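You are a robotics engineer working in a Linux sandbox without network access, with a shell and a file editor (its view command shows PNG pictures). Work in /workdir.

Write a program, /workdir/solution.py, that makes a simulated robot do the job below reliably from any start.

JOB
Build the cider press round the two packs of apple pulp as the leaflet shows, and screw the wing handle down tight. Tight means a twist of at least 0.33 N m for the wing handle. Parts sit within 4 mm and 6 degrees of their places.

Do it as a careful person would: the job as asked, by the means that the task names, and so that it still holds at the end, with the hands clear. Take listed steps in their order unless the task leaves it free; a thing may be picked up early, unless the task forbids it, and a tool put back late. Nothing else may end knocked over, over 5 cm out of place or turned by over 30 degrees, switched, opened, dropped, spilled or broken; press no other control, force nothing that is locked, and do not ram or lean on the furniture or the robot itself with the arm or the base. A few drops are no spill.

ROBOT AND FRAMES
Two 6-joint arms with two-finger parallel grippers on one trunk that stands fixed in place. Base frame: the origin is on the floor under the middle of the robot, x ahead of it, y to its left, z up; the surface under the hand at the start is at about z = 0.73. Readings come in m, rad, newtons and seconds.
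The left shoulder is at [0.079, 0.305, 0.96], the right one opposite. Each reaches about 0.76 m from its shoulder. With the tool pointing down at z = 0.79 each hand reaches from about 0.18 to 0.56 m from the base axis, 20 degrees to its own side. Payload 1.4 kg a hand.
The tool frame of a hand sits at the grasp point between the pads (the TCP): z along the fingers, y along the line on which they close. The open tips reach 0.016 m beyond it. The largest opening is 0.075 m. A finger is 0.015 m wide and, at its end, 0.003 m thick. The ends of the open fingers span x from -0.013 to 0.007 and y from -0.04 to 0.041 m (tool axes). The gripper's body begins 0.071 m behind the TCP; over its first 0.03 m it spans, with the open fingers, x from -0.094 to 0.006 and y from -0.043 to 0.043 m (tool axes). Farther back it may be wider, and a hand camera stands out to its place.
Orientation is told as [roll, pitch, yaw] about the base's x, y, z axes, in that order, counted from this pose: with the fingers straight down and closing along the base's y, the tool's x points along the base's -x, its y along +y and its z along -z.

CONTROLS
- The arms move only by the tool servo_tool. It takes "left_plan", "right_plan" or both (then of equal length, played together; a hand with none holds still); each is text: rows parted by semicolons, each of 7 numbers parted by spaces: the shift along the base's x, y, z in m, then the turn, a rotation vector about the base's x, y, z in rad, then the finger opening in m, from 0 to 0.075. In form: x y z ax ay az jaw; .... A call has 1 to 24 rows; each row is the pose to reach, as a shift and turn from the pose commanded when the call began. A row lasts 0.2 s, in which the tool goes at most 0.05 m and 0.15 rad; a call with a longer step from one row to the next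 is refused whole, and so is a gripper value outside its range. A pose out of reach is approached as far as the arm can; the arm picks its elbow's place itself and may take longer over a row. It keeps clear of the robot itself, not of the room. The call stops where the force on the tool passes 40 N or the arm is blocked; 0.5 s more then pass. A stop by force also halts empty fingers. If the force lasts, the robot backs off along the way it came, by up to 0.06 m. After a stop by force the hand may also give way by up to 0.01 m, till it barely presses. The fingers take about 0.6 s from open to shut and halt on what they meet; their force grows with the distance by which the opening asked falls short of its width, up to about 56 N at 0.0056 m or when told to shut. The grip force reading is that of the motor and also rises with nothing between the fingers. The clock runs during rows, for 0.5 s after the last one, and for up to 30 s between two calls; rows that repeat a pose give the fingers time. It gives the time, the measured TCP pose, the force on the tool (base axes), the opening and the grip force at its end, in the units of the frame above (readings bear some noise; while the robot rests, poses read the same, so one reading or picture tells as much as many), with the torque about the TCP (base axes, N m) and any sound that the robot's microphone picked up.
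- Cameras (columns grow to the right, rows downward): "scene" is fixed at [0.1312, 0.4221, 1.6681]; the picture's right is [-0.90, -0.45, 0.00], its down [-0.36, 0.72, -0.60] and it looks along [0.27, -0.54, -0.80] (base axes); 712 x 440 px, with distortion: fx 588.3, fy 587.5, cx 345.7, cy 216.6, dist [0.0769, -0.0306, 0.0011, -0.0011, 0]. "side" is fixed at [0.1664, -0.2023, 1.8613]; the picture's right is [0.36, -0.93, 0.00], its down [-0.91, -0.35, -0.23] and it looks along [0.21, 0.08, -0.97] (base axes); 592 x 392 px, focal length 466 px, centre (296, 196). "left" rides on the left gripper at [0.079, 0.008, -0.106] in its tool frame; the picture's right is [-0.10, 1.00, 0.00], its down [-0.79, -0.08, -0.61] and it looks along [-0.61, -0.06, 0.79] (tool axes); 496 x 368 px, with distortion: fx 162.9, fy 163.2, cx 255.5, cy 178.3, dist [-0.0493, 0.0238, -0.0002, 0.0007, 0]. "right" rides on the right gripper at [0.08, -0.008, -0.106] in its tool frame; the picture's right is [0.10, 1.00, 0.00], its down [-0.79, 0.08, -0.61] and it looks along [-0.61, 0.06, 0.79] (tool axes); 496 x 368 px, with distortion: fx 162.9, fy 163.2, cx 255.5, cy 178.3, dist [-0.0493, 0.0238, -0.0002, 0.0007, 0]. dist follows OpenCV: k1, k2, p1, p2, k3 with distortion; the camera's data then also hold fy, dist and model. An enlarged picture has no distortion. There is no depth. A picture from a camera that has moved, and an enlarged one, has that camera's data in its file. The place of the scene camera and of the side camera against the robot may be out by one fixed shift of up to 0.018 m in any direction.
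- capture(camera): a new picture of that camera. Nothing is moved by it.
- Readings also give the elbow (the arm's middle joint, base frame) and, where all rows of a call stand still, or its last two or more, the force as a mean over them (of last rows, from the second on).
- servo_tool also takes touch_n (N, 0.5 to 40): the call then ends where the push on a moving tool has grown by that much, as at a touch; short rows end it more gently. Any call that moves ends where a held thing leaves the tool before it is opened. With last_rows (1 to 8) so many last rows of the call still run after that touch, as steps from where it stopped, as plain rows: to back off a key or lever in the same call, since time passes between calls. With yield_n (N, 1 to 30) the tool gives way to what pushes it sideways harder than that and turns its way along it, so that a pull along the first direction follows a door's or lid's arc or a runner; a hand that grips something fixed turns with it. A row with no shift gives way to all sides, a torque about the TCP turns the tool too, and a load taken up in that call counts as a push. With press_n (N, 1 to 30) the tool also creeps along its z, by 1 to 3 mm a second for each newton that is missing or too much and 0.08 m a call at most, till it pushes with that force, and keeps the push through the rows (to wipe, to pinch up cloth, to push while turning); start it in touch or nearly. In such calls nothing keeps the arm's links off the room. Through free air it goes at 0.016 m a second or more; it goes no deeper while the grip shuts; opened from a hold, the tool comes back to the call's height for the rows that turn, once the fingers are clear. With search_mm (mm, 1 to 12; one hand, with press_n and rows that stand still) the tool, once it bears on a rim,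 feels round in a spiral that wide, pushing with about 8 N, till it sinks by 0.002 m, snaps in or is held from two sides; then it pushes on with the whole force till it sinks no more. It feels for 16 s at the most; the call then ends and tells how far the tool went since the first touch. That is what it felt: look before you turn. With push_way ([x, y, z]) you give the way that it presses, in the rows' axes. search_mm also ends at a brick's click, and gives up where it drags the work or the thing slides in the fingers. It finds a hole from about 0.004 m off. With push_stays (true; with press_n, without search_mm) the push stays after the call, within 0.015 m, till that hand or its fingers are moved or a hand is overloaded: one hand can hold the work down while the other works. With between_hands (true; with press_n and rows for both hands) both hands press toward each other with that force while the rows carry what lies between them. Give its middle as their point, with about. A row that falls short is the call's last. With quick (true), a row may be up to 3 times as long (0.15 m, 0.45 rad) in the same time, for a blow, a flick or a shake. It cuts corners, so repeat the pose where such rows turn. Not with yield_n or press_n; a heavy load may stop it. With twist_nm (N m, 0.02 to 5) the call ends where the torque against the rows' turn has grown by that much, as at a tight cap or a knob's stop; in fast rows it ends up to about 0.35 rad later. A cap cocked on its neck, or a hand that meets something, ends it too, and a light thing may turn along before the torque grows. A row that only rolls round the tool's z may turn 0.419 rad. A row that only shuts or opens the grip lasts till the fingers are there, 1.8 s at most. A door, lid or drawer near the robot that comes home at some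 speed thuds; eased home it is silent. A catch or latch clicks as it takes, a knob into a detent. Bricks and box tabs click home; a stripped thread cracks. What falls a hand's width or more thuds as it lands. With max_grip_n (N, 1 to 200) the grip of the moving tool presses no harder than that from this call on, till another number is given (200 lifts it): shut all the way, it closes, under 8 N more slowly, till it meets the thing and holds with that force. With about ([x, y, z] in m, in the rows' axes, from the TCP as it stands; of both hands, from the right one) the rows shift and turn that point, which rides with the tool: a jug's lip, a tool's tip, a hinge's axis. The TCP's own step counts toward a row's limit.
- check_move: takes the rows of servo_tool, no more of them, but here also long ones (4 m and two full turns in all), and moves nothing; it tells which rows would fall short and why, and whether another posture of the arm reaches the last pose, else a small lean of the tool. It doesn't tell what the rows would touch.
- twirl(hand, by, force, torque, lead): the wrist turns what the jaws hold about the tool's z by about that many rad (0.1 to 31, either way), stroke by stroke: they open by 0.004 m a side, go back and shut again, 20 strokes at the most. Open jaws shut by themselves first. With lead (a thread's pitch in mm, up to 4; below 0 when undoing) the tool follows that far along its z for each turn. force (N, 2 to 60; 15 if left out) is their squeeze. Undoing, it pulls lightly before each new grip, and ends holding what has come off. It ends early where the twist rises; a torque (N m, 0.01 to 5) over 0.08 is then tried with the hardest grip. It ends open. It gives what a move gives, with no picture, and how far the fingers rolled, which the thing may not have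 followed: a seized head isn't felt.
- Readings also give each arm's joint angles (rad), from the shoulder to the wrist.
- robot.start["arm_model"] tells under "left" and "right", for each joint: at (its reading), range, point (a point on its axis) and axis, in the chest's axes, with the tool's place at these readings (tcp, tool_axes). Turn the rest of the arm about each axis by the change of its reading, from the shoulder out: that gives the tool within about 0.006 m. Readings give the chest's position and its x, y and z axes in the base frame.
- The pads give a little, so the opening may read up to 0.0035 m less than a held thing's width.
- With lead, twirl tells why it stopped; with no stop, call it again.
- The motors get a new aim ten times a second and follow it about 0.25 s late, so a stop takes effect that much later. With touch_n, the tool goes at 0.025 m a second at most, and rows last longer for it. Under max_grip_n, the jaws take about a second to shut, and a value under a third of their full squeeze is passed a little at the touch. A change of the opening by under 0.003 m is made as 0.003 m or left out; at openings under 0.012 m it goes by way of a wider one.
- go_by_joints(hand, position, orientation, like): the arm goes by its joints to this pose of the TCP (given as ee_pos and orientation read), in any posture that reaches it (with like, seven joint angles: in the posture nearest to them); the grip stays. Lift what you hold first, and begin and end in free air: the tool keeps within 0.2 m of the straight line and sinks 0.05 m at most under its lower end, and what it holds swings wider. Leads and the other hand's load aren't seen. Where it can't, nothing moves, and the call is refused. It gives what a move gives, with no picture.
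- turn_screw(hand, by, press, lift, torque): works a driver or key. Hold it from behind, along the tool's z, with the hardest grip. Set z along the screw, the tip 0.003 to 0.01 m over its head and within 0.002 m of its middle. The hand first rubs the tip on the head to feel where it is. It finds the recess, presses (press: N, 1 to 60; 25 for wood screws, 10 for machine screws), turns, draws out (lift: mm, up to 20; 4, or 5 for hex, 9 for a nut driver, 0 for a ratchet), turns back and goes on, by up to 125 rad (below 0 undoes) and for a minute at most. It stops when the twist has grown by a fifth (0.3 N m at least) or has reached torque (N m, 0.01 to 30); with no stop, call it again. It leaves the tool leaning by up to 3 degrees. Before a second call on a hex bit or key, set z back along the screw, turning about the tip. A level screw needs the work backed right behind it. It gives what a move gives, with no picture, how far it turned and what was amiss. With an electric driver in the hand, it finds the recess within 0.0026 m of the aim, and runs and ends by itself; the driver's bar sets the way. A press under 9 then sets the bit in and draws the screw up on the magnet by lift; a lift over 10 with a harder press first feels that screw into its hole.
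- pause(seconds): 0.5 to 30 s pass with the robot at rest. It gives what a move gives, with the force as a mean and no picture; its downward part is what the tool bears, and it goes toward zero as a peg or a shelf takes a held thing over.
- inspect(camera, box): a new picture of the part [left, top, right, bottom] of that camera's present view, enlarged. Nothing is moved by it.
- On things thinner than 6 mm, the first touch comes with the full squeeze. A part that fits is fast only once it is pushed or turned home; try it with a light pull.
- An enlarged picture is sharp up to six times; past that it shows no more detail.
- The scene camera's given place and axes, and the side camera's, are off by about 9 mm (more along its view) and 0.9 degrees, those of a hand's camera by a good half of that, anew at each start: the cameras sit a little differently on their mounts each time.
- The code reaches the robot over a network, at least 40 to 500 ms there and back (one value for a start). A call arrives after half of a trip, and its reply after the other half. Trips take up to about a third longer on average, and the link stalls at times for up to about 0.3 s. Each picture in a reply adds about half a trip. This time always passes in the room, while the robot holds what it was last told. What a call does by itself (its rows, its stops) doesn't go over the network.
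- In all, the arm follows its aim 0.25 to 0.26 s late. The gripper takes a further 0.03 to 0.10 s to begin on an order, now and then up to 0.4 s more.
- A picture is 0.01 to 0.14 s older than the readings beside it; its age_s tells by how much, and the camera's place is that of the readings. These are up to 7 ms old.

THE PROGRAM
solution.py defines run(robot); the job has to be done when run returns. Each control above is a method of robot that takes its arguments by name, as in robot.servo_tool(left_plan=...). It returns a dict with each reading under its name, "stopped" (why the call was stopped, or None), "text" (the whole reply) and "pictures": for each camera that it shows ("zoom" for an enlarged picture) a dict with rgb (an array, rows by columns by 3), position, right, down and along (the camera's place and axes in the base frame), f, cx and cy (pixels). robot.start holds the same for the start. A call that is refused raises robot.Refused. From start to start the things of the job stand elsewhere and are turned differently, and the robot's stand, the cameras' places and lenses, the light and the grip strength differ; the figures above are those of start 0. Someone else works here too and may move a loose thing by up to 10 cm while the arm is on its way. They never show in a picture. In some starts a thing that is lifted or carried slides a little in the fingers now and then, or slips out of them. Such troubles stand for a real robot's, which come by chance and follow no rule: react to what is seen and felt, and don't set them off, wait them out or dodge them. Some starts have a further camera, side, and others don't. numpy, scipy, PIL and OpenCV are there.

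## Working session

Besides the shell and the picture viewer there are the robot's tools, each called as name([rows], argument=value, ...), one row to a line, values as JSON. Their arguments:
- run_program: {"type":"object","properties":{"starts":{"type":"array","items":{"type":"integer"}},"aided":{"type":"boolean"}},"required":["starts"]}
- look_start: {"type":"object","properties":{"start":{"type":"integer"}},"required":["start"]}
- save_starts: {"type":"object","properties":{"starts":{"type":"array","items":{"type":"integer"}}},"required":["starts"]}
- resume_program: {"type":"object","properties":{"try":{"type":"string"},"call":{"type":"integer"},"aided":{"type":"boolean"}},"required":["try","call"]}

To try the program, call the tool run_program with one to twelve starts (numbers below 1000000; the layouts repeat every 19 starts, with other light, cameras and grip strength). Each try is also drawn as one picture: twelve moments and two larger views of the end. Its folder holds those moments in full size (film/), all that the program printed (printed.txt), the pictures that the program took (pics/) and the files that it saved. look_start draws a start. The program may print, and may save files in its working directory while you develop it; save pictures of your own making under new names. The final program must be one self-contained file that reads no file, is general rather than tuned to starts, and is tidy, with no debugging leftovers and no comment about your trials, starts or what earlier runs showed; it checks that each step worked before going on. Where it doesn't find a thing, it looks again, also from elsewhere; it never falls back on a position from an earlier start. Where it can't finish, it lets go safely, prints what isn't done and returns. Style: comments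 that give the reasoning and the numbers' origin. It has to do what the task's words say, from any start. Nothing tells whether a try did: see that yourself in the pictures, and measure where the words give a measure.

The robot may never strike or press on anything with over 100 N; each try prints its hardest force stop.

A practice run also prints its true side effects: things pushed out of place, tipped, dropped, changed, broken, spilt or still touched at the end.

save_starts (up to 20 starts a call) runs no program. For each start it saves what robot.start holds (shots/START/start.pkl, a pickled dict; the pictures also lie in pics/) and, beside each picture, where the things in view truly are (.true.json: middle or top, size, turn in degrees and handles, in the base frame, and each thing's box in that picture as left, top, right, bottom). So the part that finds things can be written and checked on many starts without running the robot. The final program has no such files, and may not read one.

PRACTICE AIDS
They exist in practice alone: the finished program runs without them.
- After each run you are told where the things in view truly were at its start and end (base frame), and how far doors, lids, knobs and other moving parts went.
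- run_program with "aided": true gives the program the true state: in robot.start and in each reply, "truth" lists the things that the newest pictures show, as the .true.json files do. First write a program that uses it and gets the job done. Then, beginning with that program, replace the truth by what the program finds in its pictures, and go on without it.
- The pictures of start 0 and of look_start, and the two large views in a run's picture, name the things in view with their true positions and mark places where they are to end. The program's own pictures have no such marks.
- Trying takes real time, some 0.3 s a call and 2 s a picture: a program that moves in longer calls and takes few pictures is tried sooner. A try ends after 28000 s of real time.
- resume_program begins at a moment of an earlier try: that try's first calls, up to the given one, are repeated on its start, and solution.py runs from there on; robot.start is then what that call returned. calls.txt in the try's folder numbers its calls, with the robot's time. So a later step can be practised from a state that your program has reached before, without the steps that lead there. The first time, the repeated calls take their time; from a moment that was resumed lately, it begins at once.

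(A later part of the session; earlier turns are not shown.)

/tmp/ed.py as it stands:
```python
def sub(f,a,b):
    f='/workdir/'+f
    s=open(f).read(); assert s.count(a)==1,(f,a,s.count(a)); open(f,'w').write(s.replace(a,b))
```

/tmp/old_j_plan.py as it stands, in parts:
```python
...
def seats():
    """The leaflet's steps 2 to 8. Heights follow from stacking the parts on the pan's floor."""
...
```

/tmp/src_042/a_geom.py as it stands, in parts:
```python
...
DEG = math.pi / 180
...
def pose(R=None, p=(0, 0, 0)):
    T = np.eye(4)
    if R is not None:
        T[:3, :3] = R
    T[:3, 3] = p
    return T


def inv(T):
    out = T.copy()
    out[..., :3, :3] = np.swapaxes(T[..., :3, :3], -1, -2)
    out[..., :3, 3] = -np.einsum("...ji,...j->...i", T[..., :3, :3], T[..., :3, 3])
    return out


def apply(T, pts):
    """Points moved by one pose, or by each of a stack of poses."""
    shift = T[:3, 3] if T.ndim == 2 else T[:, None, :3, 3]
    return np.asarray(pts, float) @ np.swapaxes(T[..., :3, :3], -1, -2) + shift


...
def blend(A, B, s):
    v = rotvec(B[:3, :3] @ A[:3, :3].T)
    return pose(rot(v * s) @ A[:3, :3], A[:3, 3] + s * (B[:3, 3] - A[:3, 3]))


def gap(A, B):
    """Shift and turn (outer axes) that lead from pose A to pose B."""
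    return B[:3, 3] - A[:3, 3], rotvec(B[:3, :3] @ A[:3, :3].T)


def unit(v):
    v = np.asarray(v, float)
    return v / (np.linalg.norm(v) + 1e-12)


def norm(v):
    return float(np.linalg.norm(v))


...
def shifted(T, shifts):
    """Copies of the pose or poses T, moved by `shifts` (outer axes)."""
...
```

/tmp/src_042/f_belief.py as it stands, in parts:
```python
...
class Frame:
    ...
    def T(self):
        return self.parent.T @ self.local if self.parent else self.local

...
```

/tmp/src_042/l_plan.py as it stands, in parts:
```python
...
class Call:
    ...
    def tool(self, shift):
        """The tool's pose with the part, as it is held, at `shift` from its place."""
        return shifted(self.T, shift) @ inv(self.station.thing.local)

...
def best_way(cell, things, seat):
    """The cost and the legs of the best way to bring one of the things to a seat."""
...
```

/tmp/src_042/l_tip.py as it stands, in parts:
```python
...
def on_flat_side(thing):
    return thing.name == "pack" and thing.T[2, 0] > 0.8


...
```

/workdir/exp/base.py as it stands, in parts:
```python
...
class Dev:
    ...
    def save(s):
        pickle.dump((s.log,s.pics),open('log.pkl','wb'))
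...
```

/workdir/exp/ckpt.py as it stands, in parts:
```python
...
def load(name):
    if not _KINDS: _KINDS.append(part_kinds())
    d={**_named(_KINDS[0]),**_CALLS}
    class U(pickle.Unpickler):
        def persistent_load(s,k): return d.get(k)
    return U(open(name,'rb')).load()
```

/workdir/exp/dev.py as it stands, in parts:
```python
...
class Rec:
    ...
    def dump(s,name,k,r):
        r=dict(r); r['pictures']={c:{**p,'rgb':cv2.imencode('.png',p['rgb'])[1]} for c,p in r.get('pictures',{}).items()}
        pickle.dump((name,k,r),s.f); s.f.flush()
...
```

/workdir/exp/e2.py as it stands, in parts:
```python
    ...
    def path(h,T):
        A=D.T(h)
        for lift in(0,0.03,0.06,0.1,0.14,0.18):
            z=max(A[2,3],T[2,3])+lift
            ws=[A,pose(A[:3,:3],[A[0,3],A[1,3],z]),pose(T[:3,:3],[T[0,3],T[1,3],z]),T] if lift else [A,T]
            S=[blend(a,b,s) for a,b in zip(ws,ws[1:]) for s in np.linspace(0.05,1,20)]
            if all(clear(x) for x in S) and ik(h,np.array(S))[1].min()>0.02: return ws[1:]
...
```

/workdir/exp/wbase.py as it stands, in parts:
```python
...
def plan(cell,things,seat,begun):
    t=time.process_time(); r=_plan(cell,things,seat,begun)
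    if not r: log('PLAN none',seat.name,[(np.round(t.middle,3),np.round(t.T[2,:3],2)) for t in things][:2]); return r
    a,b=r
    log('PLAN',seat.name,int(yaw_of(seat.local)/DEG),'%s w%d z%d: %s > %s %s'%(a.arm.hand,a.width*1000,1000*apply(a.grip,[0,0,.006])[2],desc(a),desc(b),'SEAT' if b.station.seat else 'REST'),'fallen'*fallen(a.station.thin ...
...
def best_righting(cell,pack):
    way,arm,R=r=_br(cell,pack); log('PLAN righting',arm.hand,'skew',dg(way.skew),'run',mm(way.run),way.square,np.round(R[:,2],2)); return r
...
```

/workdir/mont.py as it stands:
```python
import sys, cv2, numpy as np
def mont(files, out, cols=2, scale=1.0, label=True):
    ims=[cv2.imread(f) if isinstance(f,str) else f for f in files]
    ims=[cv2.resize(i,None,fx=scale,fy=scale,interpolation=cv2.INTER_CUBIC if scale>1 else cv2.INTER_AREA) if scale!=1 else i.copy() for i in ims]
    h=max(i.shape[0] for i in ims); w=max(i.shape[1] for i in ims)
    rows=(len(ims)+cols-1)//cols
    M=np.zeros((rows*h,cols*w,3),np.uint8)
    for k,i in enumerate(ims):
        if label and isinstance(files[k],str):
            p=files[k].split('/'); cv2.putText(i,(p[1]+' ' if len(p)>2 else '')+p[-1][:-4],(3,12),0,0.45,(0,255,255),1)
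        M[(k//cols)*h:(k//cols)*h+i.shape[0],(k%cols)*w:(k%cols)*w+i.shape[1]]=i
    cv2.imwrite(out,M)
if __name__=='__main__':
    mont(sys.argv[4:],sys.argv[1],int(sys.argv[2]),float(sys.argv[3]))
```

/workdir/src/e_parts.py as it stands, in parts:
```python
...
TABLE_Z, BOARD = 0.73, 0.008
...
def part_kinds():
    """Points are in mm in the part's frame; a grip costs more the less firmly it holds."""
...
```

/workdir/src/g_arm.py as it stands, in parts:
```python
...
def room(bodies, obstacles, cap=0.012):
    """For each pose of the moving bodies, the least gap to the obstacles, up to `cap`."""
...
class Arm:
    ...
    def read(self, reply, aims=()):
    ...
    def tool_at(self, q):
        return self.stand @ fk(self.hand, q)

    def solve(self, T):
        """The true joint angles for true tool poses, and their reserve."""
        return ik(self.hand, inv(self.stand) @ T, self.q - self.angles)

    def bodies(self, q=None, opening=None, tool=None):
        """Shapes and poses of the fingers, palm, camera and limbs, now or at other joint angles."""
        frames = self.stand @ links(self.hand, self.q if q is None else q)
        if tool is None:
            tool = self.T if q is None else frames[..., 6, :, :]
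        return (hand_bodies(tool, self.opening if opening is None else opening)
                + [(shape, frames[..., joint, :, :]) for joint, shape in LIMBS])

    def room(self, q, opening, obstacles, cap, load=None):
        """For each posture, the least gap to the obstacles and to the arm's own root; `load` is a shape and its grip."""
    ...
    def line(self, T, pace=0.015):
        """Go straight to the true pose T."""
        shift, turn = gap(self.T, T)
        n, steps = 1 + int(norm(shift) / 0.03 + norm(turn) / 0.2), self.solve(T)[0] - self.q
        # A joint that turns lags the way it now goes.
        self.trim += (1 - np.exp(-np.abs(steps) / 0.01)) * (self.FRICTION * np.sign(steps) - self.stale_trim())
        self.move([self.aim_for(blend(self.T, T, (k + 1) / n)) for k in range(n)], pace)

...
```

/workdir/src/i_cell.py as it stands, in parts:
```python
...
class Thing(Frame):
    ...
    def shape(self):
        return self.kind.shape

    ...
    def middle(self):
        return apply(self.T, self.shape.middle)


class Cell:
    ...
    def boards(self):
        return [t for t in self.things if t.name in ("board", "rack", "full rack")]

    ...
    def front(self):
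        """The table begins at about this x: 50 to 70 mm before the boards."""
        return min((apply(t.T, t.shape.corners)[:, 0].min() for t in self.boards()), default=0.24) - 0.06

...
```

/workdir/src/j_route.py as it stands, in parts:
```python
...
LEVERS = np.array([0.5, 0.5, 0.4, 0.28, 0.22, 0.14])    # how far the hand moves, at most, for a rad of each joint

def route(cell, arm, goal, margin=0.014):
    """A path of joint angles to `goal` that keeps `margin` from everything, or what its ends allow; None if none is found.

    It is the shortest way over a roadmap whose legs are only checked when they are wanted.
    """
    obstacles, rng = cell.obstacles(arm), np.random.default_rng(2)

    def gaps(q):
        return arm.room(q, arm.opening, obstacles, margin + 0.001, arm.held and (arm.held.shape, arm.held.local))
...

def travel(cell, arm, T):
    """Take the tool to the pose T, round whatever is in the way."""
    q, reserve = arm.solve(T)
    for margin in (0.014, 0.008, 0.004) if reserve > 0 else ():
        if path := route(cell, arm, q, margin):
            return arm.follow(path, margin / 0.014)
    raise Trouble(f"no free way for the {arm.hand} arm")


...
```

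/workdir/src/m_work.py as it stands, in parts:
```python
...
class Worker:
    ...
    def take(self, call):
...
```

```bash
cd /workdir && cat src/b_kin.py | sed -n 1,80p; sed -n '/^def resting/,/^$/p' src/*.py
```

```text
# ---------------------------------------------------------------- kinematics
# Link lengths from robot.start["arm_model"], turned back to the posture with an
# upright upper arm and the tool straight down. Joint angles are counted from
# that posture and have the same sense on both arms: swivel, shoulder, elbow,
# wrist pitch, wrist yaw, roll.
SWIVEL_X, SWIVEL_Y, SHOULDER_OUT, SHOULDER_Z = 0.06, 0.3, 0.02, 0.96
UPPER, FORE, FORE_UP = 0.264, 0.245, 0.06
WRIST, TOOL_LEN, TOOL_OFF = 0.074, 0.1663, 0.044
FORE_LEN, FORE_ANGLE = math.hypot(FORE, FORE_UP), math.atan2(FORE_UP, FORE)
Q_LOW = np.array([-2.58, -1.535, -1.32, -3.106, -1.535, -2.059])
Q_HIGH = np.array([2.58, 2.059, 1.483, -0.035, 1.535, 2.059])
JOINT_AXES = [2, 1, 1, 1, 0, 2]
LINKS = [(SHOULDER_OUT, 0, 0), (0, 0, UPPER), (FORE, 0, FORE_UP), (0, 0, -WRIST), (0, 0, 0), (-TOOL_OFF, 0, -TOOL_LEN)]
SIDE = {"left": 1, "right": -1}


def joints_of(hand, reading):
    s, h = SIDE[hand], math.pi / 2
    a = reading
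    return np.array([-s * a[0], a[1], a[3] - h, a[4] - h, s * (a[5] - h), s * a[6]])


def links(hand, q):
    """Frames [..., 7, 4, 4] of the six joints, each after its turn, and of the tool."""
    q = np.asarray(q, float)
    T = pose(None, [SWIVEL_X, SIDE[hand] * SWIVEL_Y, SHOULDER_Z])
    frames = []
    for n, (k, link) in enumerate(zip(JOINT_AXES, LINKS)):
        i, j = (k + 1) % 3, (k + 2) % 3
        turn = np.tile(np.eye(4), q.shape[:-1] + (1, 1))
        turn[..., i, i] = turn[..., j, j] = np.cos(q[..., n])
        turn[..., j, i], turn[..., i, j] = np.sin(q[..., n]), -np.sin(q[..., n])
        frames.append(T @ turn)
        T = frames[-1] @ pose(None, link)
    return np.stack(frames + [T @ pose(TOOL_DOWN)], -3)


def fk(hand, q):
    return links(hand, q)[..., 6, :, :]


def joint_twists(hand, q):
    """The twist (base frame, about its origin) of the tool for a unit turn of each joint, as columns."""
    frames = links(hand, q)
    axes = frames[np.arange(6), :3, JOINT_AXES]
    return np.c_[np.cross(frames[:6, :3, 3], axes), axes].T


def ik(hand, T, bias=np.zeros(6)):
    """Joint angles (elbow up) for tool poses T[..., 4, 4], and the reserve of each.

    The reserve is the smallest distance to a joint's limit or to the stretched
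    elbow, in rad; it is negative for a pose out of reach. The limits hold for
    the motors' readings, which are short of the true angles by `bias`.
    """
    x, z, p = T[..., :3, 0], T[..., :3, 2], T[..., :3, 3]
    w = p - TOOL_OFF * x - TOOL_LEN * z
    dx, dy = w[..., 0] - SWIVEL_X, w[..., 1] - SIDE[hand] * SWIVEL_Y
    swivel = np.arctan2(dy, dx)
    c, s = np.cos(swivel), np.sin(swivel)
    zu, zv = c * z[..., 0] + s * z[..., 1], c * z[..., 1] - s * z[..., 0]
    pitch = np.arctan2(-zu, -z[..., 2])
    yaw = np.arcsin(np.clip(zv, -1, 1))
    u = np.hypot(dx, dy) - SHOULDER_OUT + WRIST * np.sin(pitch)
    h = w[..., 2] - SHOULDER_Z + WRIST * np.cos(pitch)
    span = np.hypot(u, h)
    bend = np.arccos(np.clip((span ** 2 - UPPER ** 2 - FORE_LEN ** 2) / (2 * UPPER * FORE_LEN), -1, 1))
    shoulder = np.arctan2(u, h) - np.arctan2(FORE_LEN * np.sin(bend), UPPER + FORE_LEN * np.cos(bend))
    elbow = bend - (math.pi / 2 - FORE_ANGLE)
    xu, xv = c * x[..., 0] + s * x[..., 1], c * x[..., 1] - s * x[..., 0]
    ahead = np.cos(pitch) * xu - np.sin(pitch) * x[..., 2]
    above = np.sin(pitch) * xu + np.cos(pitch) * x[..., 2]
    roll = np.arctan2(-(np.cos(yaw) * xv + np.sin(yaw) * above), -ahead)
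    q = np.stack([swivel, shoulder, elbow, pitch - shoulder - elbow, yaw, roll], -1)
    reserve = np.minimum(q - bias - Q_LOW, Q_HIGH - q + bias).min(-1)
    reserve = np.minimum(reserve, bend - bias[2] - 0.25 - 10 * np.maximum(span - UPPER - FORE_LEN, 0))
    # With the wrist near the swivel's axis the joints wander.
    return q, np.minimum(reserve, 4 * (np.hypot(dx, dy) - 0.09))
def resting(shape, up):
    """The pose of a shape on level ground at the origin, with its own direction `up` pointing up."""
    up = unit(up)
    R = rot(unit(np.cross(up, UP) + [1e-9, 0, 0]) * math.acos(up[2]))
    pts = shape.points @ R.T
    return pose(R, -np.r_[(R @ shape.middle)[:2], pts[:, 2].min()])
```

```bash
mkdir -p /workdir/dm && cd /workdir && cat > dm/model.py <<'EOF'
# my own rough drop model, built from my own shapes
import sys,time; sys.path.insert(0,'/workdir')
from devlib import *
import mujoco
from scipy.spatial import HalfspaceIntersection
from scipy.optimize import linprog
def verts(s):
    A,b=s.normals,s.offsets
    r=linprog([0,0,0,-1],A_ub=np.c_[A,np.linalg.norm(A,axis=1)],b_ub=b,bounds=[(None,None)]*4)
    return HalfspaceIntersection(np.c_[A,-b],r.x[:3]).intersections
def ring(r0,r1,z0,z1,n=20):
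    a=np.linspace(0,2*math.pi,n+1)
    return [np.array([[r*math.cos(t),r*math.sin(t),z] for r in (r0,r1) for t in (a[k],a[k+1]) for z in (z0,z1)]) for k in range(n)]
_P={}
def pieces(name,shape):
    key=name if name not in ('board','rack') else id(shape)
    if key in _P: return _P[key]
    out=[]
    for s,h in shape.solids:
        if s.radius:
            z0,z1=-s.offsets[0],s.offsets[1]
            if h is not None and h.radius>0.02:
                out+=ring(h.radius,s.radius,max(z0,-h.offsets[0]),z1)
                if -h.offsets[0]>z0: out.append((s.radius,z0,-h.offsets[0],s.centre))
            else: out.append((s.radius,z0,z1,s.centre))
        else: out.append(verts(s))
    _P[key]=out; return out
def f(v): return ' '.join('%.6f'%x for x in np.ravel(v))
def quat(T): q=Rotation.from_matrix(T[:3,:3]).as_quat(); return f(np.r_[q[3],q[:3]])
def build(c,moving,mu=0.6):
    assets=[];bodies=[]
    for k,t in enumerate(c.things):
        g=''; P=pieces(t.name,t.shape)
        for j,p in enumerate(P):
            if isinstance(p,tuple): g+='<geom type="cylinder" size="%f %f" pos="%s"/>'%(p[0],(p[2]-p[1])/2,f([*p[3],(p[1]+p[2])/2]))
            else: assets.append('<mesh name="m%d_%d" vertex="%s"/>'%(k,j,f(p))); g+='<geom type="mesh" mesh="m%d_%d"/>'%(k,j)
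        bodies.append('<body name="b%d" pos="%s" quat="%s">%s%s</body>'%(k,f(t.T[:3,3]),quat(t.T),'<freejoint/>'*(t in moving),g))
    x0=c.front()
    xml='''<mujoco><option timestep="0.002" cone="elliptic" integrator="implicitfast"><flag multiccd="enable"/></option><default><geom friction="%f 0.005 0.0001" solref="0.008 1" density="800"/></default><asset>%s</asset><worldbody>
<geom type="box" size="0.5 1.2 0.02" pos="%f 0 %f"/><geom type="plane" size="3 3 .1"/>%s</worldbody></mujoco>'''%(mu,''.join(assets),x0+0.5,TABLE_Z-0.02,''.join(bodies))
    return mujoco.MjModel.from_xml_string(xml)
def drop(m,c,th,T,v,w,seconds=2.5):
    d=mujoco.MjData(m); q=Rotation.from_matrix(T[:3,:3]).as_quat()
    d.qpos[:7]=np.r_[T[:3,3],q[3],q[:3]]; wl=w@T[:3,:3]
    d.qvel[:6]=np.r_[v+np.cross(w,T[:3,3]-apply(T,th.shape.middle)),wl]
    for k in range(int(seconds/0.1)):
        mujoco.mj_step(m,d,50)
        if k>3 and np.abs(d.qvel).max()<0.02: break
    q=d.qpos[3:7]; return pose(Rotation.from_quat(np.r_[q[1:],q[0]]).as_matrix(),d.qpos[:3].copy())
def hold(c,a):
    """put arm and part in the state after take()"""
    arm,th=a.arm,a.station.thing
    th.parent,th.local=arm,inv(a.grip); arm.held=th; arm.opening=a.width
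    arm.T=shifted(a.T@a.grip,a.station.lift); q=arm.solve(arm.T)[0]; arm.angles=arm.angles+q-arm.q; arm.q=q
def unhold(a,T):
    a.arm.held=None; th=a.station.thing; th.parent,th.local=None,T
EOF
cat > dm/s1.py <<'EOF'
import sys; sys.path.insert(0,'/workdir/dm')
from model import *
for run in sys.argv[1:]:
    for p in sorted(glob.glob('runs/%s/ck*.pkl'%run),key=lambda p:int(p.split('ck')[-1][:-4])):
        w,steps=load(p); c=w.cell
        if not steps: continue
        seat=steps[0][0]; loose=[t for t in c.things if t.name==seat.name and not t.fitted]
        if not loose: continue
        t=time.time(); leg=plan(c,loose,seat,None)
        if leg:
            for x in leg: x.station.tables=x.station.ways=None
            save('dm/leg_%s_%s_%s.pkl'%(run.split('start')[1],p.split('ck')[-1][:-4],seat.name),(c,seat,leg),c)
        print(p,seat.name,bool(leg),'%.0fs'%(time.time()-t),flush=True)
EOF
(OMP_NUM_THREADS=1 python3 dm/s1.py 043_start{76,77,78,79,80,81} > dm/s1a.txt 2>&1 &); OMP_NUM_THREADS=1 timeout 560 python3 dm/s1.py 043_start{82,83,84,85,86,87} > dm/s1b.txt 2>&1; tail -3 dm/s1a.txt dm/s1b.txt; ls dm | wc -l
```

```text
144tail: option used in invalid context -- 3
```

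```bash
cd /workdir && sleep 20; tail -n 2 dm/s1a.txt; tail -n 2 dm/s1b.txt; cat > dm/s2.py <<'EOF'
import sys; sys.path.insert(0,'/workdir/dm')
from model import *
def carry_path(c,a,b):
    arm,th=a.arm,a.station.thing; T0=a.T.copy(); goal=b.tool(b.station.lift) if False else shifted(b.T,b.station.lift)@a.grip
    src=a.station; src.base,src.local=None,src.T
    hold(c,a)
    real=c.obstacles; c.obstacles=lambda arm=None,skip=(): real(None,skip)
    q=arm.solve(goal)[0]; path=None
    for margin in (0.014,0.008,0.004):
        if path:=route(c,arm,q,margin): break
    del c.obstacles
    unhold(a,T0)
    return None if path is None else np.array([T0]+list(arm.tool_at(np.array([arm.q]+path))@inv(a.grip)))
if __name__=='__main__':
  out={}; tag=sys.argv[1]
  for p in sorted(glob.glob('dm/leg_*.pkl')):
    c,seat,(a,b)=load(p); th=a.station.thing; t=time.time()
    P=carry_path(c,a,b); t=time.time()-t
    if P is None: print(p,'no route'); continue
    mid=apply(P,th.shape.middle[None])[:,0]; low=apply(P,th.shape.points)[...,2].min(1)-TABLE_Z
    s=np.r_[0,np.cumsum(np.linalg.norm(np.diff(mid,axis=0),axis=1))]
    out[p]=P,s
    print(p[7:-4],'len %.2f mean h %.3f max h %.3f end h %.3f min x-front %.2f  %.1fs'%(s[-1],np.trapezoid(low,s)/s[-1] if hasattr(np,'trapezoid') else np.trapz(low,s)/s[-1],low.max(),low[-1],mid[:,0].min()-c.front(),t),flush=True)
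  pickle.dump(out,open('dm/paths_%s.pkl'%tag,'wb'))
EOF
OMP_NUM_THREADS=1 python3 dm/s2.py old > dm/s2_old.txt 2>&1; grep -E "pack|plate" dm/s2_old.txt | head -48; python3 - <<'EOF'
import re,collections,numpy as np
d=collections.defaultdict(list)
for l in open('/workdir/dm/s2_old.txt'):
    v=re.findall(r' (-?\d+\.\d+)',l)
    if len(v)==6: d[l.split()[0].split('_')[-1]].append(list(map(float,v)))
    else: print(l)
for k,v in d.items(): print(k,len(v),np.round(np.mean(v,0),3))
EOF
```

```text
runs/043_start80/ck856.pkl wing True 14s
runs/043_start81/ck54.pkl pack True 2s
runs/043_start87/ck661.pkl collar True 3s
runs/043_start87/ck691.pkl wing True 15s
76_57_pack len 0.76 mean h 0.122 max h 0.236 end h 0.061 min x-front 0.03  4.7s
76_91_pack len 0.65 mean h 0.071 max h 0.150 end h 0.025 min x-front -0.00  0.6s
77_131_pack len 0.74 mean h 0.133 max h 0.158 end h 0.061 min x-front 0.06  0.7s
77_458_plate len 0.58 mean h 0.150 max h 0.259 end h 0.162 min x-front 0.17  1.0s
77_490_plate len 0.63 mean h 0.149 max h 0.247 end h 0.162 min x-front 0.12  0.9s
77_56_pack len 0.53 mean h 0.071 max h 0.110 end h 0.025 min x-front 0.05  1.7s
78_58_pack len 0.59 mean h 0.136 max h 0.225 end h 0.061 min x-front 0.12  1.8s
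78_94_pack len 0.69 mean h 0.127 max h 0.159 end h 0.061 min x-front 0.08  0.9s
79_450_plate len 0.54 mean h 0.176 max h 0.286 end h 0.161 min x-front 0.17  0.9s
79_485_plate len 0.60 mean h 0.122 max h 0.211 end h 0.161 min x-front 0.15  0.5s
79_54_pack len 0.67 mean h 0.127 max h 0.178 end h 0.060 min x-front 0.10  1.3s
79_91_pack len 0.14 mean h 0.029 max h 0.033 end h 0.032 min x-front 0.07  0.0s
80_55_pack len 0.36 mean h 0.045 max h 0.054 end h 0.025 min x-front 0.05  0.3s
80_693_plate len 0.76 mean h 0.180 max h 0.326 end h 0.161 min x-front 0.16  1.4s
80_727_plate len 0.18 mean h 0.025 max h 0.032 end h 0.025 min x-front 0.09  0.1s
81_54_pack len 0.83 mean h 0.195 max h 0.384 end h 0.061 min x-front 0.09  5.5s
82_54_pack len 0.74 mean h 0.138 max h 0.230 end h 0.061 min x-front 0.09  1.0s
82_89_pack len 0.36 mean h 0.067 max h 0.111 end h 0.061 min x-front 0.09  0.8s
83_458_plate len 0.64 mean h 0.181 max h 0.287 end h 0.161 min x-front 0.18  2.5s
83_492_plate len 0.39 mean h 0.058 max h 0.075 end h 0.025 min x-front 0.05  0.2s
83_56_pack len 0.61 mean h 0.128 max h 0.197 end h 0.061 min x-front 0.07  1.4s
83_90_pack len 0.51 mean h 0.078 max h 0.150 end h 0.025 min x-front 0.03  1.8s
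84_526_plate len 0.59 mean h 0.167 max h 0.283 end h 0.162 min x-front 0.17  1.3s
84_556_plate len 0.53 mean h 0.145 max h 0.212 end h 0.162 min x-front 0.15  0.4s
84_59_pack len 0.58 mean h 0.123 max h 0.223 end h 0.061 min x-front 0.12  3.7s
84_98_pack len 0.51 mean h 0.120 max h 0.154 end h 0.061 min x-front 0.11  0.7s
85_419_plate len 0.55 mean h 0.179 max h 0.286 end h 0.161 min x-front 0.17  0.9s
85_541_plate len 0.39 mean h 0.060 max h 0.082 end h 0.025 min x-front 0.09  0.1s
85_56_pack len 0.61 mean h 0.140 max h 0.236 end h 0.061 min x-front 0.11  2.7s
85_96_pack len 0.68 mean h 0.131 max h 0.186 end h 0.061 min x-front 0.06  1.1s
86_460_plate len 0.64 mean h 0.162 max h 0.286 end h 0.161 min x-front 0.16  0.7s
86_58_pack len 0.59 mean h 0.089 max h 0.196 end h 0.061 min x-front 0.12  7.2s
86_599_plate len 0.39 mean h 0.123 max h 0.211 end h 0.161 min x-front 0.14  0.8s
86_92_pack len 0.70 mean h 0.138 max h 0.182 end h 0.061 min x-front 0.12  1.1s
87_538_plate len 0.71 mean h 0.182 max h 0.327 end h 0.161 min x-front 0.16  1.1s
87_567_plate len 0.20 mean h 0.055 max h 0.082 end h 0.032 min x-front 0.15  0.0s
87_58_pack len 0.60 mean h 0.129 max h 0.242 end h 0.061 min x-front 0.09  1.6s
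87_97_pack len 0.63 mean h 0.130 max h 0.171 end h 0.061 min x-front 0.07  0.3s
stave 72 [0.543 0.11  0.168 0.06  0.184 1.547]
pack 22 [0.595 0.112 0.18  0.053 0.079 1.859]
hoop 8 [0.511 0.183 0.29  0.23  0.218 0.425]
plate 16 [0.52  0.132 0.218 0.128 0.142 0.8  ]
block 8 [0.484 0.122 0.212 0.179 0.196 0.112]
collar 8 [0.55  0.139 0.257 0.23  0.079 0.125]
wing 8 [0.448 0.15  0.265 0.23  0.078 0.188]
```

```bash
cd /workdir && cat > dm/s3.py <<'EOF'
# drops along the paths -> final poses
import sys; sys.path.insert(0,'/workdir/dm')
from model import *
tag,N=sys.argv[1],int(sys.argv[2]); paths=pickle.load(open('dm/paths_%s.pkl'%tag,'rb')); out=[]
for p,(P,s) in paths.items():
    c,seat,(a,b)=load(p); th=a.station.thing; rng=np.random.default_rng(zlib.crc32(p.encode()))
    th.parent,th.local=None,P[0]; m=build(c,[th],rng.uniform(.4,.8))
    for u in (np.arange(N)+rng.random(N))/N*s[-1]:
        k=min(np.searchsorted(s,u)-1,len(P)-2); T=blend(P[k],P[k+1],(u-s[k])/(s[k+1]-s[k]+1e-9))
        v=0.13*unit(apply(P[k+1],th.shape.middle)-apply(P[k],th.shape.middle)); w=rng.normal(size=3)*0.7
        out.append((p,th.name,T,drop(m,c,th,T,v,w)))
pickle.dump(out,open('dm/drops_%s.pkl'%tag,'wb'))
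from collections import Counter,defaultdict
K=part_kinds(); C=defaultdict(Counter)
for p,name,T,F in out:
    up=F[2,:3]; k=np.abs(up).argmax(); z=apply(F,K[name].shape.middle)[2]
    C[name]['floor' if z<0.6 else ('+-'[int(up[k]<0)]+'xyz'[k] if abs(up[k])>0.95 else 'lean')]+=1
for k,v in C.items(): print(k,{a:'%.0f%%'%(100*b/sum(v.values())) for a,b in v.most_common()})
EOF
time OMP_NUM_THREADS=1 python3 dm/s3.py old 10
```

```text
stave {'lean': '38%', '+x': '20%', '+z': '18%', '-x': '16%', '-y': '3%', '+y': '3%', 'floor': '0%'}
pack {'-x': '30%', 'lean': '28%', '+z': '20%', '+x': '12%', 'floor': '8%', '+y': '1%', '-y': '0%', '-z': '0%'}
hoop {'+z': '55%', 'lean': '35%', '-z': '9%', '-y': '1%'}
plate {'+z': '81%', 'lean': '16%', 'floor': '1%', '+x': '1%', '-z': '1%', '-x': '1%'}
block {'+z': '71%', 'lean': '15%', '-z': '8%', '-y': '4%', '+y': '2%'}
collar {'+z': '78%', 'lean': '18%', '-z': '4%', '-y': '1%'}
wing {'+z': '42%', 'lean': '19%', '-x': '15%', '+x': '12%', '-z': '6%', 'floor': '4%', '-y': '1%'}
real	0m19.077s
user	0m18.680s
sys	0m0.367s
```

```bash
cd /workdir && cat > dm/s4.py <<'EOF'
# planner on the fallen poses.  s4.py tag part/of [only failures of file]
import sys; sys.path.insert(0,'/workdir/dm')
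from model import *
QUOTA={'stave':150,'pack':130,'hoop':36,'plate':50,'block':24,'collar':24,'wing':36}
def sample(tag):
    D=pickle.load(open('dm/drops_%s.pkl'%tag,'rb')); rng=np.random.default_rng(0); ids=[]
    for name,n in QUOTA.items():
        k=[i for i,d in enumerate(D) if d[1]==name]; ids+=list(rng.choice(k,min(n,len(k)),replace=False))
    return D,sorted(map(int,ids))
def scene(d,late=False):
    p,name,T,F=d; c,seat,(a,b)=load(p); th=a.station.thing; th.parent,th.local=None,F
    if late:
        w,steps=load('runs/043_start%s/ck%s.pkl'%tuple(p.split('_')[1:3])); seats=steps[0]
        others=[t for t in c.things if t.name==name and not t.fitted and t is not th]
        if not others: return None
        for t,s in zip(others,seats): t.parent,t.local,t.fitted=None,c.pan.T@s.local,True
        seat=seats[-1]
    return c,th,seat
def solvable(c,th,seat):
    if on_flat_side(th):
        try: best_righting(c,th); return 'right'
        except Trouble: return None
    cost,legs=best_way(c,[th],seat)
    return '%d legs %.1f'%(len(legs),cost) if legs else None
def judge(d):
    c,th,seat=scene(d)
    if th.middle[2]<0.6: return 'FLOOR'
    if r:=solvable(c,th,seat): return r
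    if (s:=scene(d,True)) and (r:=solvable(*s)): return 'late '+r
    return 'FAIL'
def where(d):
    c,th,seat=scene(d); r=norm(apply(inv(c.pan.T),th.middle)[:2])
    on=[b.name for b in c.boards() if (np.abs(apply(inv(b.T),th.middle))<b.shape.high)[:2].all()]
    return '%s %s up %s %s'%(d[0][7:-4],np.round(th.middle,3),np.round(th.T[2,:3],2),'pan r%.0f'%(r*1000) if r<0.115 else ''.join(on) or 'table')
if __name__=='__main__':
    tag=sys.argv[1]; part,of=map(int,sys.argv[2].split('/')); D,ids=sample(tag)
    if len(sys.argv)>3: ids=[int(l.split()[0]) for l in open(sys.argv[3]) if 'FAIL' in l and (len(sys.argv)<5 or sys.argv[4] in l)]
    for i in ids[part::of]:
        t=time.time(); r=judge(D[i]); print(i,where(D[i]),'|',r,'%.0fs'%(time.time()-t),flush=True)
EOF
export OMP_NUM_THREADS=1; (python3 dm/s4.py old 0/2 > dm/r_old0.txt 2>&1 &) ; (python3 dm/s4.py old 1/2 > dm/r_old1.txt 2>&1 &); sleep 570; wc -l dm/r_old*.txt
```

```text
  49 dm/r_old0.txt
  72 dm/r_old1.txt
 121 total
```

```bash
cd /workdir; wc -l dm/r_old*.txt; pgrep -af s4.py; cat dm/r_old?.txt | grep -E "FAIL|FLOOR|Error|Trace" | cut -c1-140 | head -60
```

```text
  102 dm/r_old0.txt
  124 dm/r_old1.txt
  226 total
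83 76_57_pack [0.305 0.073 0.752] up [0.99 0.04 0.11] table | FAIL 0s
87 76_57_pack [ 0.636 -0.094  0.75 ] up [-0.99  0.14  0.  ] table | FAIL 14s
93 76_91_pack [ 0.239 -0.374  0.02 ] up [ 1.  0. -0.] table | FLOOR 0s
95 76_91_pack [ 0.229 -0.408  0.02 ] up [-0.98  0.21 -0.  ] table | FLOOR 0s
102 77_131_pack [0.212 0.174 0.022] up [-0.91  0.42  0.  ] table | FLOOR 0s
107 77_131_pack [0.314 0.112 0.75 ] up [-1.   -0.07  0.  ] table | FAIL 7s
229 77_551_block [ 0.357 -0.229  0.755] up [ 0.  1. -0.] board | FAIL 4s
239 77_56_pack [ 0.344 -0.179  0.767] up [ 0.91 -0.03  0.41] table | FAIL 0s
264 78_58_pack [0.601 0.022 0.75 ] up [-1.   -0.08 -0.  ] table | FAIL 16s
277 78_94_pack [0.372 0.01  0.75 ] up [-0.99 -0.13 -0.  ] table | FAIL 8s
302 79_235_stave [0.366 0.281 0.755] up [ 0.79 -0.62 -0.  ] rack | FAIL 7s
386 79_485_plate [ 0.422 -0.071  0.747] up [ 0.89 -0.   -0.46] table | FAIL 7s
416 79_54_pack [0.493 0.203 0.752] up [-0.93 -0.36  0.  ] table | FAIL 15s
435 79_91_pack [0.278 0.427 0.755] up [ 0.99  0.1  -0.05] table | FAIL 0s
507 80_55_pack [0.345 0.193 0.75 ] up [-1.    0.05 -0.  ] table | FAIL 35s
592 81_54_pack [0.41  0.142 0.772] up [ 0.87 -0.11 -0.47] table | FAIL 0s
594 81_54_pack [0.512 0.179 0.753] up [-0.88 -0.47  0.  ] table | FAIL 15s
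596 81_54_pack [ 0.559 -0.001  0.796] up [ 1.   -0.07  0.03] pan r90 | FAIL 0s
598 81_54_pack [ 0.633 -0.044  0.75 ] up [ 1. -0.  0.] table | FAIL 0s
612 82_89_pack [0.199 0.324 0.02 ] up [-1.   -0.04  0.  ] table | FLOOR 0s
63 76_379_stave [ 0.608 -0.114  0.762] up [ 0.87 -0.07  0.48] table | FAIL 8s
81 76_57_pack [0.395 0.147 0.757] up [-0.99 -0.13 -0.  ] rack | FAIL 14s
86 76_57_pack [ 0.486 -0.044  0.766] up [0.93 0.37 0.  ] table | FAIL 0s
88 76_57_pack [ 0.485 -0.056  0.752] up [-0.93 -0.37  0.  ] table | FAIL 14s
94 76_91_pack [ 0.203 -0.302  0.02 ] up [-0.99 -0.12  0.  ] table | FLOOR 0s
101 77_131_pack [0.175 0.209 0.02 ] up [-0.99  0.11 -0.  ] table | FLOOR 0s
105 77_131_pack [0.273 0.065 0.75 ] up [ 1. -0.  0.] table | FAIL 0s
167 77_327_stave [ 0.587 -0.065  0.737] up [-1.   -0.   -0.03] table | FAIL 7s
196 77_429_hoop [ 0.486 -0.228  0.754] up [-0.   -0.06 -1.  ] board | FAIL 5s
227 77_551_block [ 0.595 -0.116  0.742] up [-0. -0.  1.] table | FAIL 1s
263 78_58_pack [0.569 0.061 0.75 ] up [-0.98  0.18  0.  ] table | FAIL 16s
265 78_58_pack [ 0.554 -0.102  0.809] up [0.89 0.07 0.46] pan r56 | FAIL 0s
274 78_94_pack [0.385 0.155 0.757] up [-0.99 -0.14  0.  ] rack | FAIL 7s
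278 78_94_pack [ 0.365 -0.398  0.02 ] up [1. 0. 0.] board | FLOOR 0s
348 79_358_stave [0.595 0.096 0.766] up [-0.82 -0.   -0.57] table | FAIL 9s
358 79_389_stave [0.553 0.127 0.776] up [ 0.7  -0.12  0.7 ] pan r112 | FAIL 5s
374 79_450_plate [ 0.553 -0.112  0.749] up [ 0.74  0.   -0.67] table | FAIL 12s
397 79_515_block [ 0.483 -0.     0.898] up [0.   0.71 0.71] pan r42 | FAIL 3s
428 79_573_wing [0.488 0.    0.887] up [ 0.42 -0.11  0.9 ] pan r43 | FAIL 3s
436 79_91_pack [0.258 0.415 0.753] up [ 0.99  0.07 -0.1 ] table | FAIL 0s
446 80_274_stave [0.637 0.17  0.735] up [-1.  0.  0.] table | FAIL 7s
501 80_55_pack [0.305 0.462 0.753] up [ 0.99  0.09 -0.08] table | FAIL 0s
535 80_631_hoop [ 0.543 -0.188  0.754] up [ 0.   -0.06 -1.  ] board | FAIL 5s
593 81_54_pack [0.616 0.155 0.752] up [-0.92  0.38  0.  ] table | FAIL 14s
595 81_54_pack [0.615 0.083 0.75 ] up [ 1. -0. -0.] table | FAIL 1s
597 81_54_pack [ 0.524 -0.004  0.81 ] up [ 0.87 -0.14  0.47] pan r56 | FAIL 0s
601 82_54_pack [0.34  0.578 0.757] up [ 0.98  0.   -0.18] table | FAIL 0s
606 82_54_pack [0.564 0.358 0.753] up [-0.98 -0.19  0.07] table | FAIL 14s
613 82_89_pack [0.367 0.248 0.751] up [-0.98  0.21  0.  ] table | FAIL 7s
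615 82_89_pack [0.413 0.299 0.771] up [0.83 0.   0.56] table | FAIL 0s
628 83_159_stave [0.588 0.085 0.751] up [-0.45 -0.89  0.  ] table | FAIL 7s
644 83_230_stave [0.612 0.238 0.739] up [-1.   -0.   -0.06] table | FAIL 6s
742 83_56_pack [0.307 0.441 0.757] up [ 0.99 -0.05 -0.12] table | FAIL 0s
774 83_90_pack [0.3  0.24 0.75] up [-0.99  0.14  0.  ] table | FAIL 7s
```

```bash
cd /workdir && cp -r src /tmp/src_043 && sed -n 1,16p src/a_geom.py && sed -n 44,121p src/a_geom.py; wc -l dm/r_old*.txt
```

```text
import contextlib
import copy
import heapq
import itertools
import math

import cv2
import numpy as np
from scipy.linalg import block_diag
from scipy.spatial import ConvexHull, cKDTree
from scipy.spatial.transform import Rotation

UP = np.array([0.0, 0.0, 1.0])
TOOL_DOWN = np.diag([-1.0, 1.0, -1.0])    # tool axes at roll = pitch = yaw = 0
DEG = math.pi / 180

    return T


def inv(T):
    out = T.copy()
    out[..., :3, :3] = np.swapaxes(T[..., :3, :3], -1, -2)
    out[..., :3, 3] = -np.einsum("...ji,...j->...i", T[..., :3, :3], T[..., :3, 3])
    return out


def apply(T, pts):
    """Points moved by one pose, or by each of a stack of poses."""
    shift = T[:3, 3] if T.ndim == 2 else T[:, None, :3, 3]
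    return np.asarray(pts, float) @ np.swapaxes(T[..., :3, :3], -1, -2) + shift


def nudged(T, twist):
    """T shifted and turned by a small twist along and about its own axes."""
    return T @ pose(rot(twist[3:]), twist[:3])


def twist_of(T):
    return np.r_[T[:3, 3], rotvec(T[:3, :3])]


def adjoint(T):
    """Carries a twist from the frame T into the outer frame."""
    A = np.zeros((6, 6))
    A[:3, :3] = A[3:, 3:] = T[:3, :3]
    A[:3, 3:] = np.cross(T[:3, 3], T[:3, :3].T).T
    return A


def turned(T, v, about):
    """T turned by the rotation vector v (outer axes) about the point `about`."""
    R = rot(v)
    return pose(R @ T[:3, :3], R @ (T[:3, 3] - about) + about)


def blend(A, B, s):
    v = rotvec(B[:3, :3] @ A[:3, :3].T)
    return pose(rot(v * s) @ A[:3, :3], A[:3, 3] + s * (B[:3, 3] - A[:3, 3]))


def gap(A, B):
    """Shift and turn (outer axes) that lead from pose A to pose B."""
    return B[:3, 3] - A[:3, 3], rotvec(B[:3, :3] @ A[:3, :3].T)


def unit(v):
    v = np.asarray(v, float)
    return v / (np.linalg.norm(v) + 1e-12)


def norm(v):
    return float(np.linalg.norm(v))


def wrap(a, period=2 * math.pi):
    return (a + period / 2) % period - period / 2


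def yaw_of(T):
    return math.atan2(T[1, 0] - T[0, 1], T[0, 0] + T[1, 1])


def tilt_of(T):
    return math.acos(min(1.0, max(-1.0, T[2, 2])))


def shifted(T, shifts):
    """Copies of the pose or poses T, moved by `shifts` (outer axes)."""
    shifts = np.asarray(shifts, float)
    out = np.broadcast_to(T, np.broadcast_shapes(T.shape[:-2], shifts.shape[:-1]) + (4, 4)).copy()
    out[..., :3, 3] += shifts
    return out


  119 dm/r_old0.txt
  134 dm/r_old1.txt
  253 total
```

```bash
cd /workdir && python3 - <<'EOF'
exec(open('/tmp/ed.py').read())
s=open('src/j_route.py').read()
a=s.index('def route('); b=s.index('def travel(')
new='''def hazard(cell, arm, q):
    """For each posture, how bad it would be to lose the held part there: high up, atilt or near the table's edge."""
    if not arm.held:
        return np.ones(len(q))
    shape, T = arm.held.shape, arm.tool_at(q) @ arm.held.local
    height = apply(T, shape.corners)[..., 2].min(1) - TABLE_Z
    brink = np.maximum(cell.front() + 0.1 - apply(T, shape.middle[None])[:, 0, 0], 0)
    return 1 + np.maximum(height, 0) / 0.02 + brink / 0.01 + np.minimum(np.arccos(np.clip(T[:, 2, 2], -1, 1)) / (10 * DEG), 2)


def low_poses(arm, goal, rng, count=1500):
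    """Tool poses, drawn at random, that hold the part low along its way and have it turned partly, either way round."""
    shape, (first, last) = arm.held.shape, arm.tool_at(np.array([arm.q, goal])) @ arm.held.local
    turn, along = gap(first, last)[1], np.clip(rng.uniform(-0.1, 1.1, (count, 1)), 0, 1)
    turns = np.where(rng.random((count, 1)) < 0.2 * (norm(turn) > 2), turn - 2 * math.pi * unit(turn), turn)
    T = np.tile(first, (count, 1, 1))
    shares = np.clip(along + 0.25 * rng.normal(size=(count, 1)), 0, 1)
    T[:, :3, :3] = Rotation.from_rotvec(shares * turns).as_matrix() @ first[:3, :3]
    spots = (1 - along) * apply(first, shape.middle) + along * apply(last, shape.middle)
    spots += rng.choice([0.02, 0.07], (count, 1)) * rng.normal(size=(count, 3))
    shifts, top = spots - apply(T, shape.middle[None])[:, 0], max(first[2, 3], last[2, 3]) - TABLE_Z + 0.11
    shifts[:, 2] = TABLE_Z + 0.018 + top * rng.random(count) ** 2 - apply(T, shape.corners)[..., 2].min(1)
    return shifted(T, shifts) @ inv(arm.held.local)


def route(cell, arm, goal, margin=0.014):
    """A path of joint angles to `goal` that keeps `margin` from everything, or what its ends allow; None if none is found.

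    It is the cheapest way over a roadmap whose legs are only checked when they are wanted.
    """
    obstacles, rng = cell.obstacles(arm), np.random.default_rng(2)

    def gaps(q):
        return arm.room(q, arm.opening, obstacles, margin + 0.001, arm.held and (arm.held.shape, arm.held.local))

    def clear(i, j):
        s = np.linspace(0, 1, 2 + int(lengths[i, j] / 0.008))
        need = np.full(len(s), margin)
        for end, k, away in ((0, i, s), (1, j, 1 - s)):
            if k == end:
                # The gap has to grow from what it is at the ends, and the faster while things seem to overlap.
                least, way = end_gaps[end] - 0.0015, away * lengths[i, j]
                need = np.minimum(need, np.maximum(least + 4 * margin * way, np.minimum(0, least + 0.25 * way)))
        q = nodes[i] + np.outer(s, nodes[j] - nodes[i])
        return all((gaps(q[k::3]) >= need[k::3]).all() for k in range(min(3, len(s))))

    nodes = np.array([arm.q, goal])
    end_gaps, checked = gaps(nodes), {}
    lifts = [(-back, 0, up) for up in (0.02, 0.05, 0.085, 0.125) for back in (0, 0.04)]
    q, reserve = arm.solve(np.vstack([shifted(T, lifts) for T in arm.tool_at(nodes)]))
    nodes = np.vstack([nodes, q[reserve > 0.02]])
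    # A held part is first tried on short legs, which keep it level.
    for scatter, longest in [(0.0, 0.15)] * bool(arm.held) + [(scatter, np.inf) for scatter in (0.0, 0.15, 0.3, 0.5, 0.5)]:
        q = nodes[:0]
        if longest < np.inf:
            q, reserve = arm.solve(low_poses(arm, goal, rng))
            q = q[reserve > 0.1][:600]
        elif scatter:
            pairs = nodes[rng.integers(len(nodes), size=(2, 60))]
            q = pairs[0] + rng.random((60, 1)) * (pairs[1] - pairs[0]) + scatter * rng.normal(size=(60, 6))
            back, reserve = arm.solve(arm.tool_at(q))
            q = q[(reserve > 0.1) & (np.abs(back - q).max(1) < 1e-6)]
        nodes = np.vstack([nodes, q[gaps(q) >= margin + 0.001][:20 if scatter else None]]) if len(q) else nodes
        lengths, hazards = cdist(nodes * LEVERS, nodes * LEVERS), hazard(cell, arm, nodes)
        costs = np.where(lengths < longest, (lengths + 0.01) * (hazards[:, None] + hazards) / 2, np.inf)
        for _ in range(80):
            for leg, free in checked.items():
                costs[leg] = costs[leg] if free else np.inf
            before, path = dijkstra(costs, indices=0, return_predecessors=True)[1], [1]
            while path[0] > 0:
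                path.insert(0, before[path[0]])
            if path[0] < 0:
                break
            for leg in zip(path, path[1:]):
                if leg not in checked:
                    checked[leg] = clear(*leg)
                if not checked[leg]:
                    break
            else:
                return [nodes[i] + s * (nodes[j] - nodes[i]) for i, j in zip(path, path[1:])
                        for s in np.linspace(0, 1, 2 + int(lengths[i, j] / 0.02))[1:]]
    return None


'''
open('src/j_route.py','w').write(s[:a]+new+s[b:])
sub('src/a_geom.py','import heapq\n','')
sub('src/a_geom.py','from scipy.spatial import ConvexHull, cKDTree\n','from scipy.sparse.csgraph import dijkstra\nfrom scipy.spatial import ConvexHull, cKDTree\nfrom scipy.spatial.distance import cdist\n')
EOF
grep -n heapq src/*.py; OMP_NUM_THREADS=1 timeout 570 python3 dm/s2.py new > dm/s2_new.txt 2>&1; grep -E "pack|route|Error" dm/s2_new.txt | head -48; cat > dm/sum2.py <<'EOF'
import re,collections,numpy as np,sys
d=collections.defaultdict(list)
for l in open(sys.argv[1]):
    v=re.findall(r' (-?\d+\.\d+)',l)
    if len(v)==6: d[l.split()[0].split('_')[-1]].append(list(map(float,v)))
    else: print(l)
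for k,v in d.items(): print(k,len(v),np.round(np.mean(v,0),3))
EOF
python3 dm/sum2.py dm/s2_new.txt
```

```text
76_57_pack len 0.67 mean h 0.058 max h 0.105 end h 0.061 min x-front 0.03  15.5s
76_91_pack len 0.75 mean h 0.092 max h 0.193 end h 0.025 min x-front 0.00  0.7s
77_131_pack len 0.57 mean h 0.093 max h 0.132 end h 0.061 min x-front 0.07  1.0s
77_56_pack len 0.71 mean h 0.097 max h 0.145 end h 0.025 min x-front 0.05  1.8s
dm/leg_78_58_pack.pkl no route
78_94_pack len 0.48 mean h 0.053 max h 0.093 end h 0.061 min x-front 0.11  0.9s
79_54_pack len 0.57 mean h 0.114 max h 0.161 end h 0.060 min x-front 0.10  0.7s
79_91_pack len 0.14 mean h 0.029 max h 0.033 end h 0.032 min x-front 0.07  0.2s
80_55_pack len 0.36 mean h 0.035 max h 0.066 end h 0.025 min x-front 0.09  0.7s
dm/leg_81_224_stave.pkl no route
81_54_pack len 0.37 mean h 0.046 max h 0.064 end h 0.061 min x-front 0.09  17.1s
81_93_pack len 0.30 mean h 0.028 max h 0.034 end h 0.025 min x-front 0.04  0.2s
82_54_pack len 0.59 mean h 0.097 max h 0.165 end h 0.061 min x-front 0.10  1.7s
82_89_pack len 0.48 mean h 0.058 max h 0.119 end h 0.061 min x-front 0.09  1.2s
83_56_pack len 0.50 mean h 0.078 max h 0.134 end h 0.061 min x-front 0.11  1.2s
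83_90_pack len 0.55 mean h 0.109 max h 0.170 end h 0.025 min x-front 0.03  1.9s
dm/leg_84_59_pack.pkl no route
84_98_pack len 0.35 mean h 0.052 max h 0.083 end h 0.061 min x-front 0.11  0.9s
85_56_pack len 0.38 mean h 0.055 max h 0.068 end h 0.061 min x-front 0.11  11.7s
85_96_pack len 0.69 mean h 0.124 max h 0.185 end h 0.061 min x-front 0.06  1.1s
dm/leg_78_58_pack.pkl no route

dm/leg_81_224_stave.pkl no route

dm/leg_84_59_pack.pkl no route

stave 63 [0.473 0.076 0.113 0.06  0.186 3.554]
pack 17 [0.498 0.072 0.115 0.049 0.074 3.441]
hoop 7 [0.421 0.154 0.247 0.23  0.227 0.971]
plate 14 [0.521 0.107 0.18  0.132 0.139 4.629]
block 7 [0.504 0.109 0.209 0.171 0.194 0.457]
collar 7 [0.581 0.136 0.249 0.23  0.074 1.   ]
wing 7 [0.436 0.153 0.24  0.23  0.076 0.757]
```

```bash
cd /workdir && cat > dm/top.py <<'EOF'
import sys; sys.path.insert(0,'/workdir/dm')
from model import *
def canvas(c,S=900):
    im=np.full((int(.62*S),int(1.25*S),3),255,np.uint8)
    px=lambda p: np.c_[(0.62-np.atleast_2d(p)[:,1])*S,(0.75-np.atleast_2d(p)[:,0])*S].astype(int)
    cv2.line(im,tuple(px([c.front(),1])[0]),tuple(px([c.front(),-1])[0]),(0,0,0),1)
    for t in c.things:
        for p in px(apply(t.T,t.shape.edges[:,:3])): cv2.circle(im,tuple(p),0,(120,120,120),-1)
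    return im,px
if __name__=='__main__':
    from s2 import carry_path
    ims=[]
    for n in sys.argv[2:]:
        p='dm/leg_%s.pkl'%n; c,seat,(a,b)=load(p); th=a.station.thing; im,px=canvas(c)
        for tag,col in zip(sys.argv[1].split(','),((200,0,0),(0,0,220))):
            d=pickle.load(open('dm/paths_%s.pkl'%tag,'rb'))
            if p not in d: continue
            P=d[p][0]; mid=apply(P,th.shape.middle[None])[:,0]; low=apply(P,th.shape.points)[...,2].min(1)-TABLE_Z
            cv2.polylines(im,[px(mid)],False,col,1)
            for k in range(0,len(P),4):
                T=P[k]@a.grip; cv2.line(im,tuple(px(T[:3,3])[0]),tuple(px(apply(T,[0,0,-.06]))[0]),col,2); cv2.putText(im,'%d'%(low[k]*1000),tuple(px(mid[k])[0]+[3,-3]),0,.4,col)
        cv2.putText(im,n+' '+a.arm.hand+' e%d'%(math.asin(-(a.T@a.grip)[2,2])/DEG),(5,20),0,.6,(0,0,0)); ims.append(im)
    ims+=[ims[0]*0]*(len(ims)%2)
    cv2.imwrite('/tmp/top.png',cv2.resize(np.vstack([np.hstack(ims[k:k+2]) for k in range(0,len(ims),2)]),None,fx=.8,fy=.8,interpolation=cv2.INTER_AREA))
EOF
ls dm/paths*; wc -l dm/r_old?.txt; pgrep -af s2.py
```

```text
dm/paths_old.pkl
  192 dm/r_old0.txt
  225 dm/r_old1.txt
  417 total
```

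```bash
cd /workdir && sed -i "s#for p in sorted(glob.glob('dm/leg_\*.pkl')):#for p in sorted(glob.glob('dm/leg_%s.pkl'%(sys.argv[2] if len(sys.argv)>2 else '*'))):#" dm/s2.py && OMP_NUM_THREADS=1 timeout 570 python3 dm/s2.py new '*pack' > dm/s2_new.txt 2>&1; python3 dm/top.py old,new 76_91_pack 77_56_pack 79_54_pack 82_54_pack 85_96_pack 78_58_pack; wc -l dm/r_old?.txt
```

```text
  222 dm/r_old0.txt
  225 dm/r_old1.txt
  447 total
```

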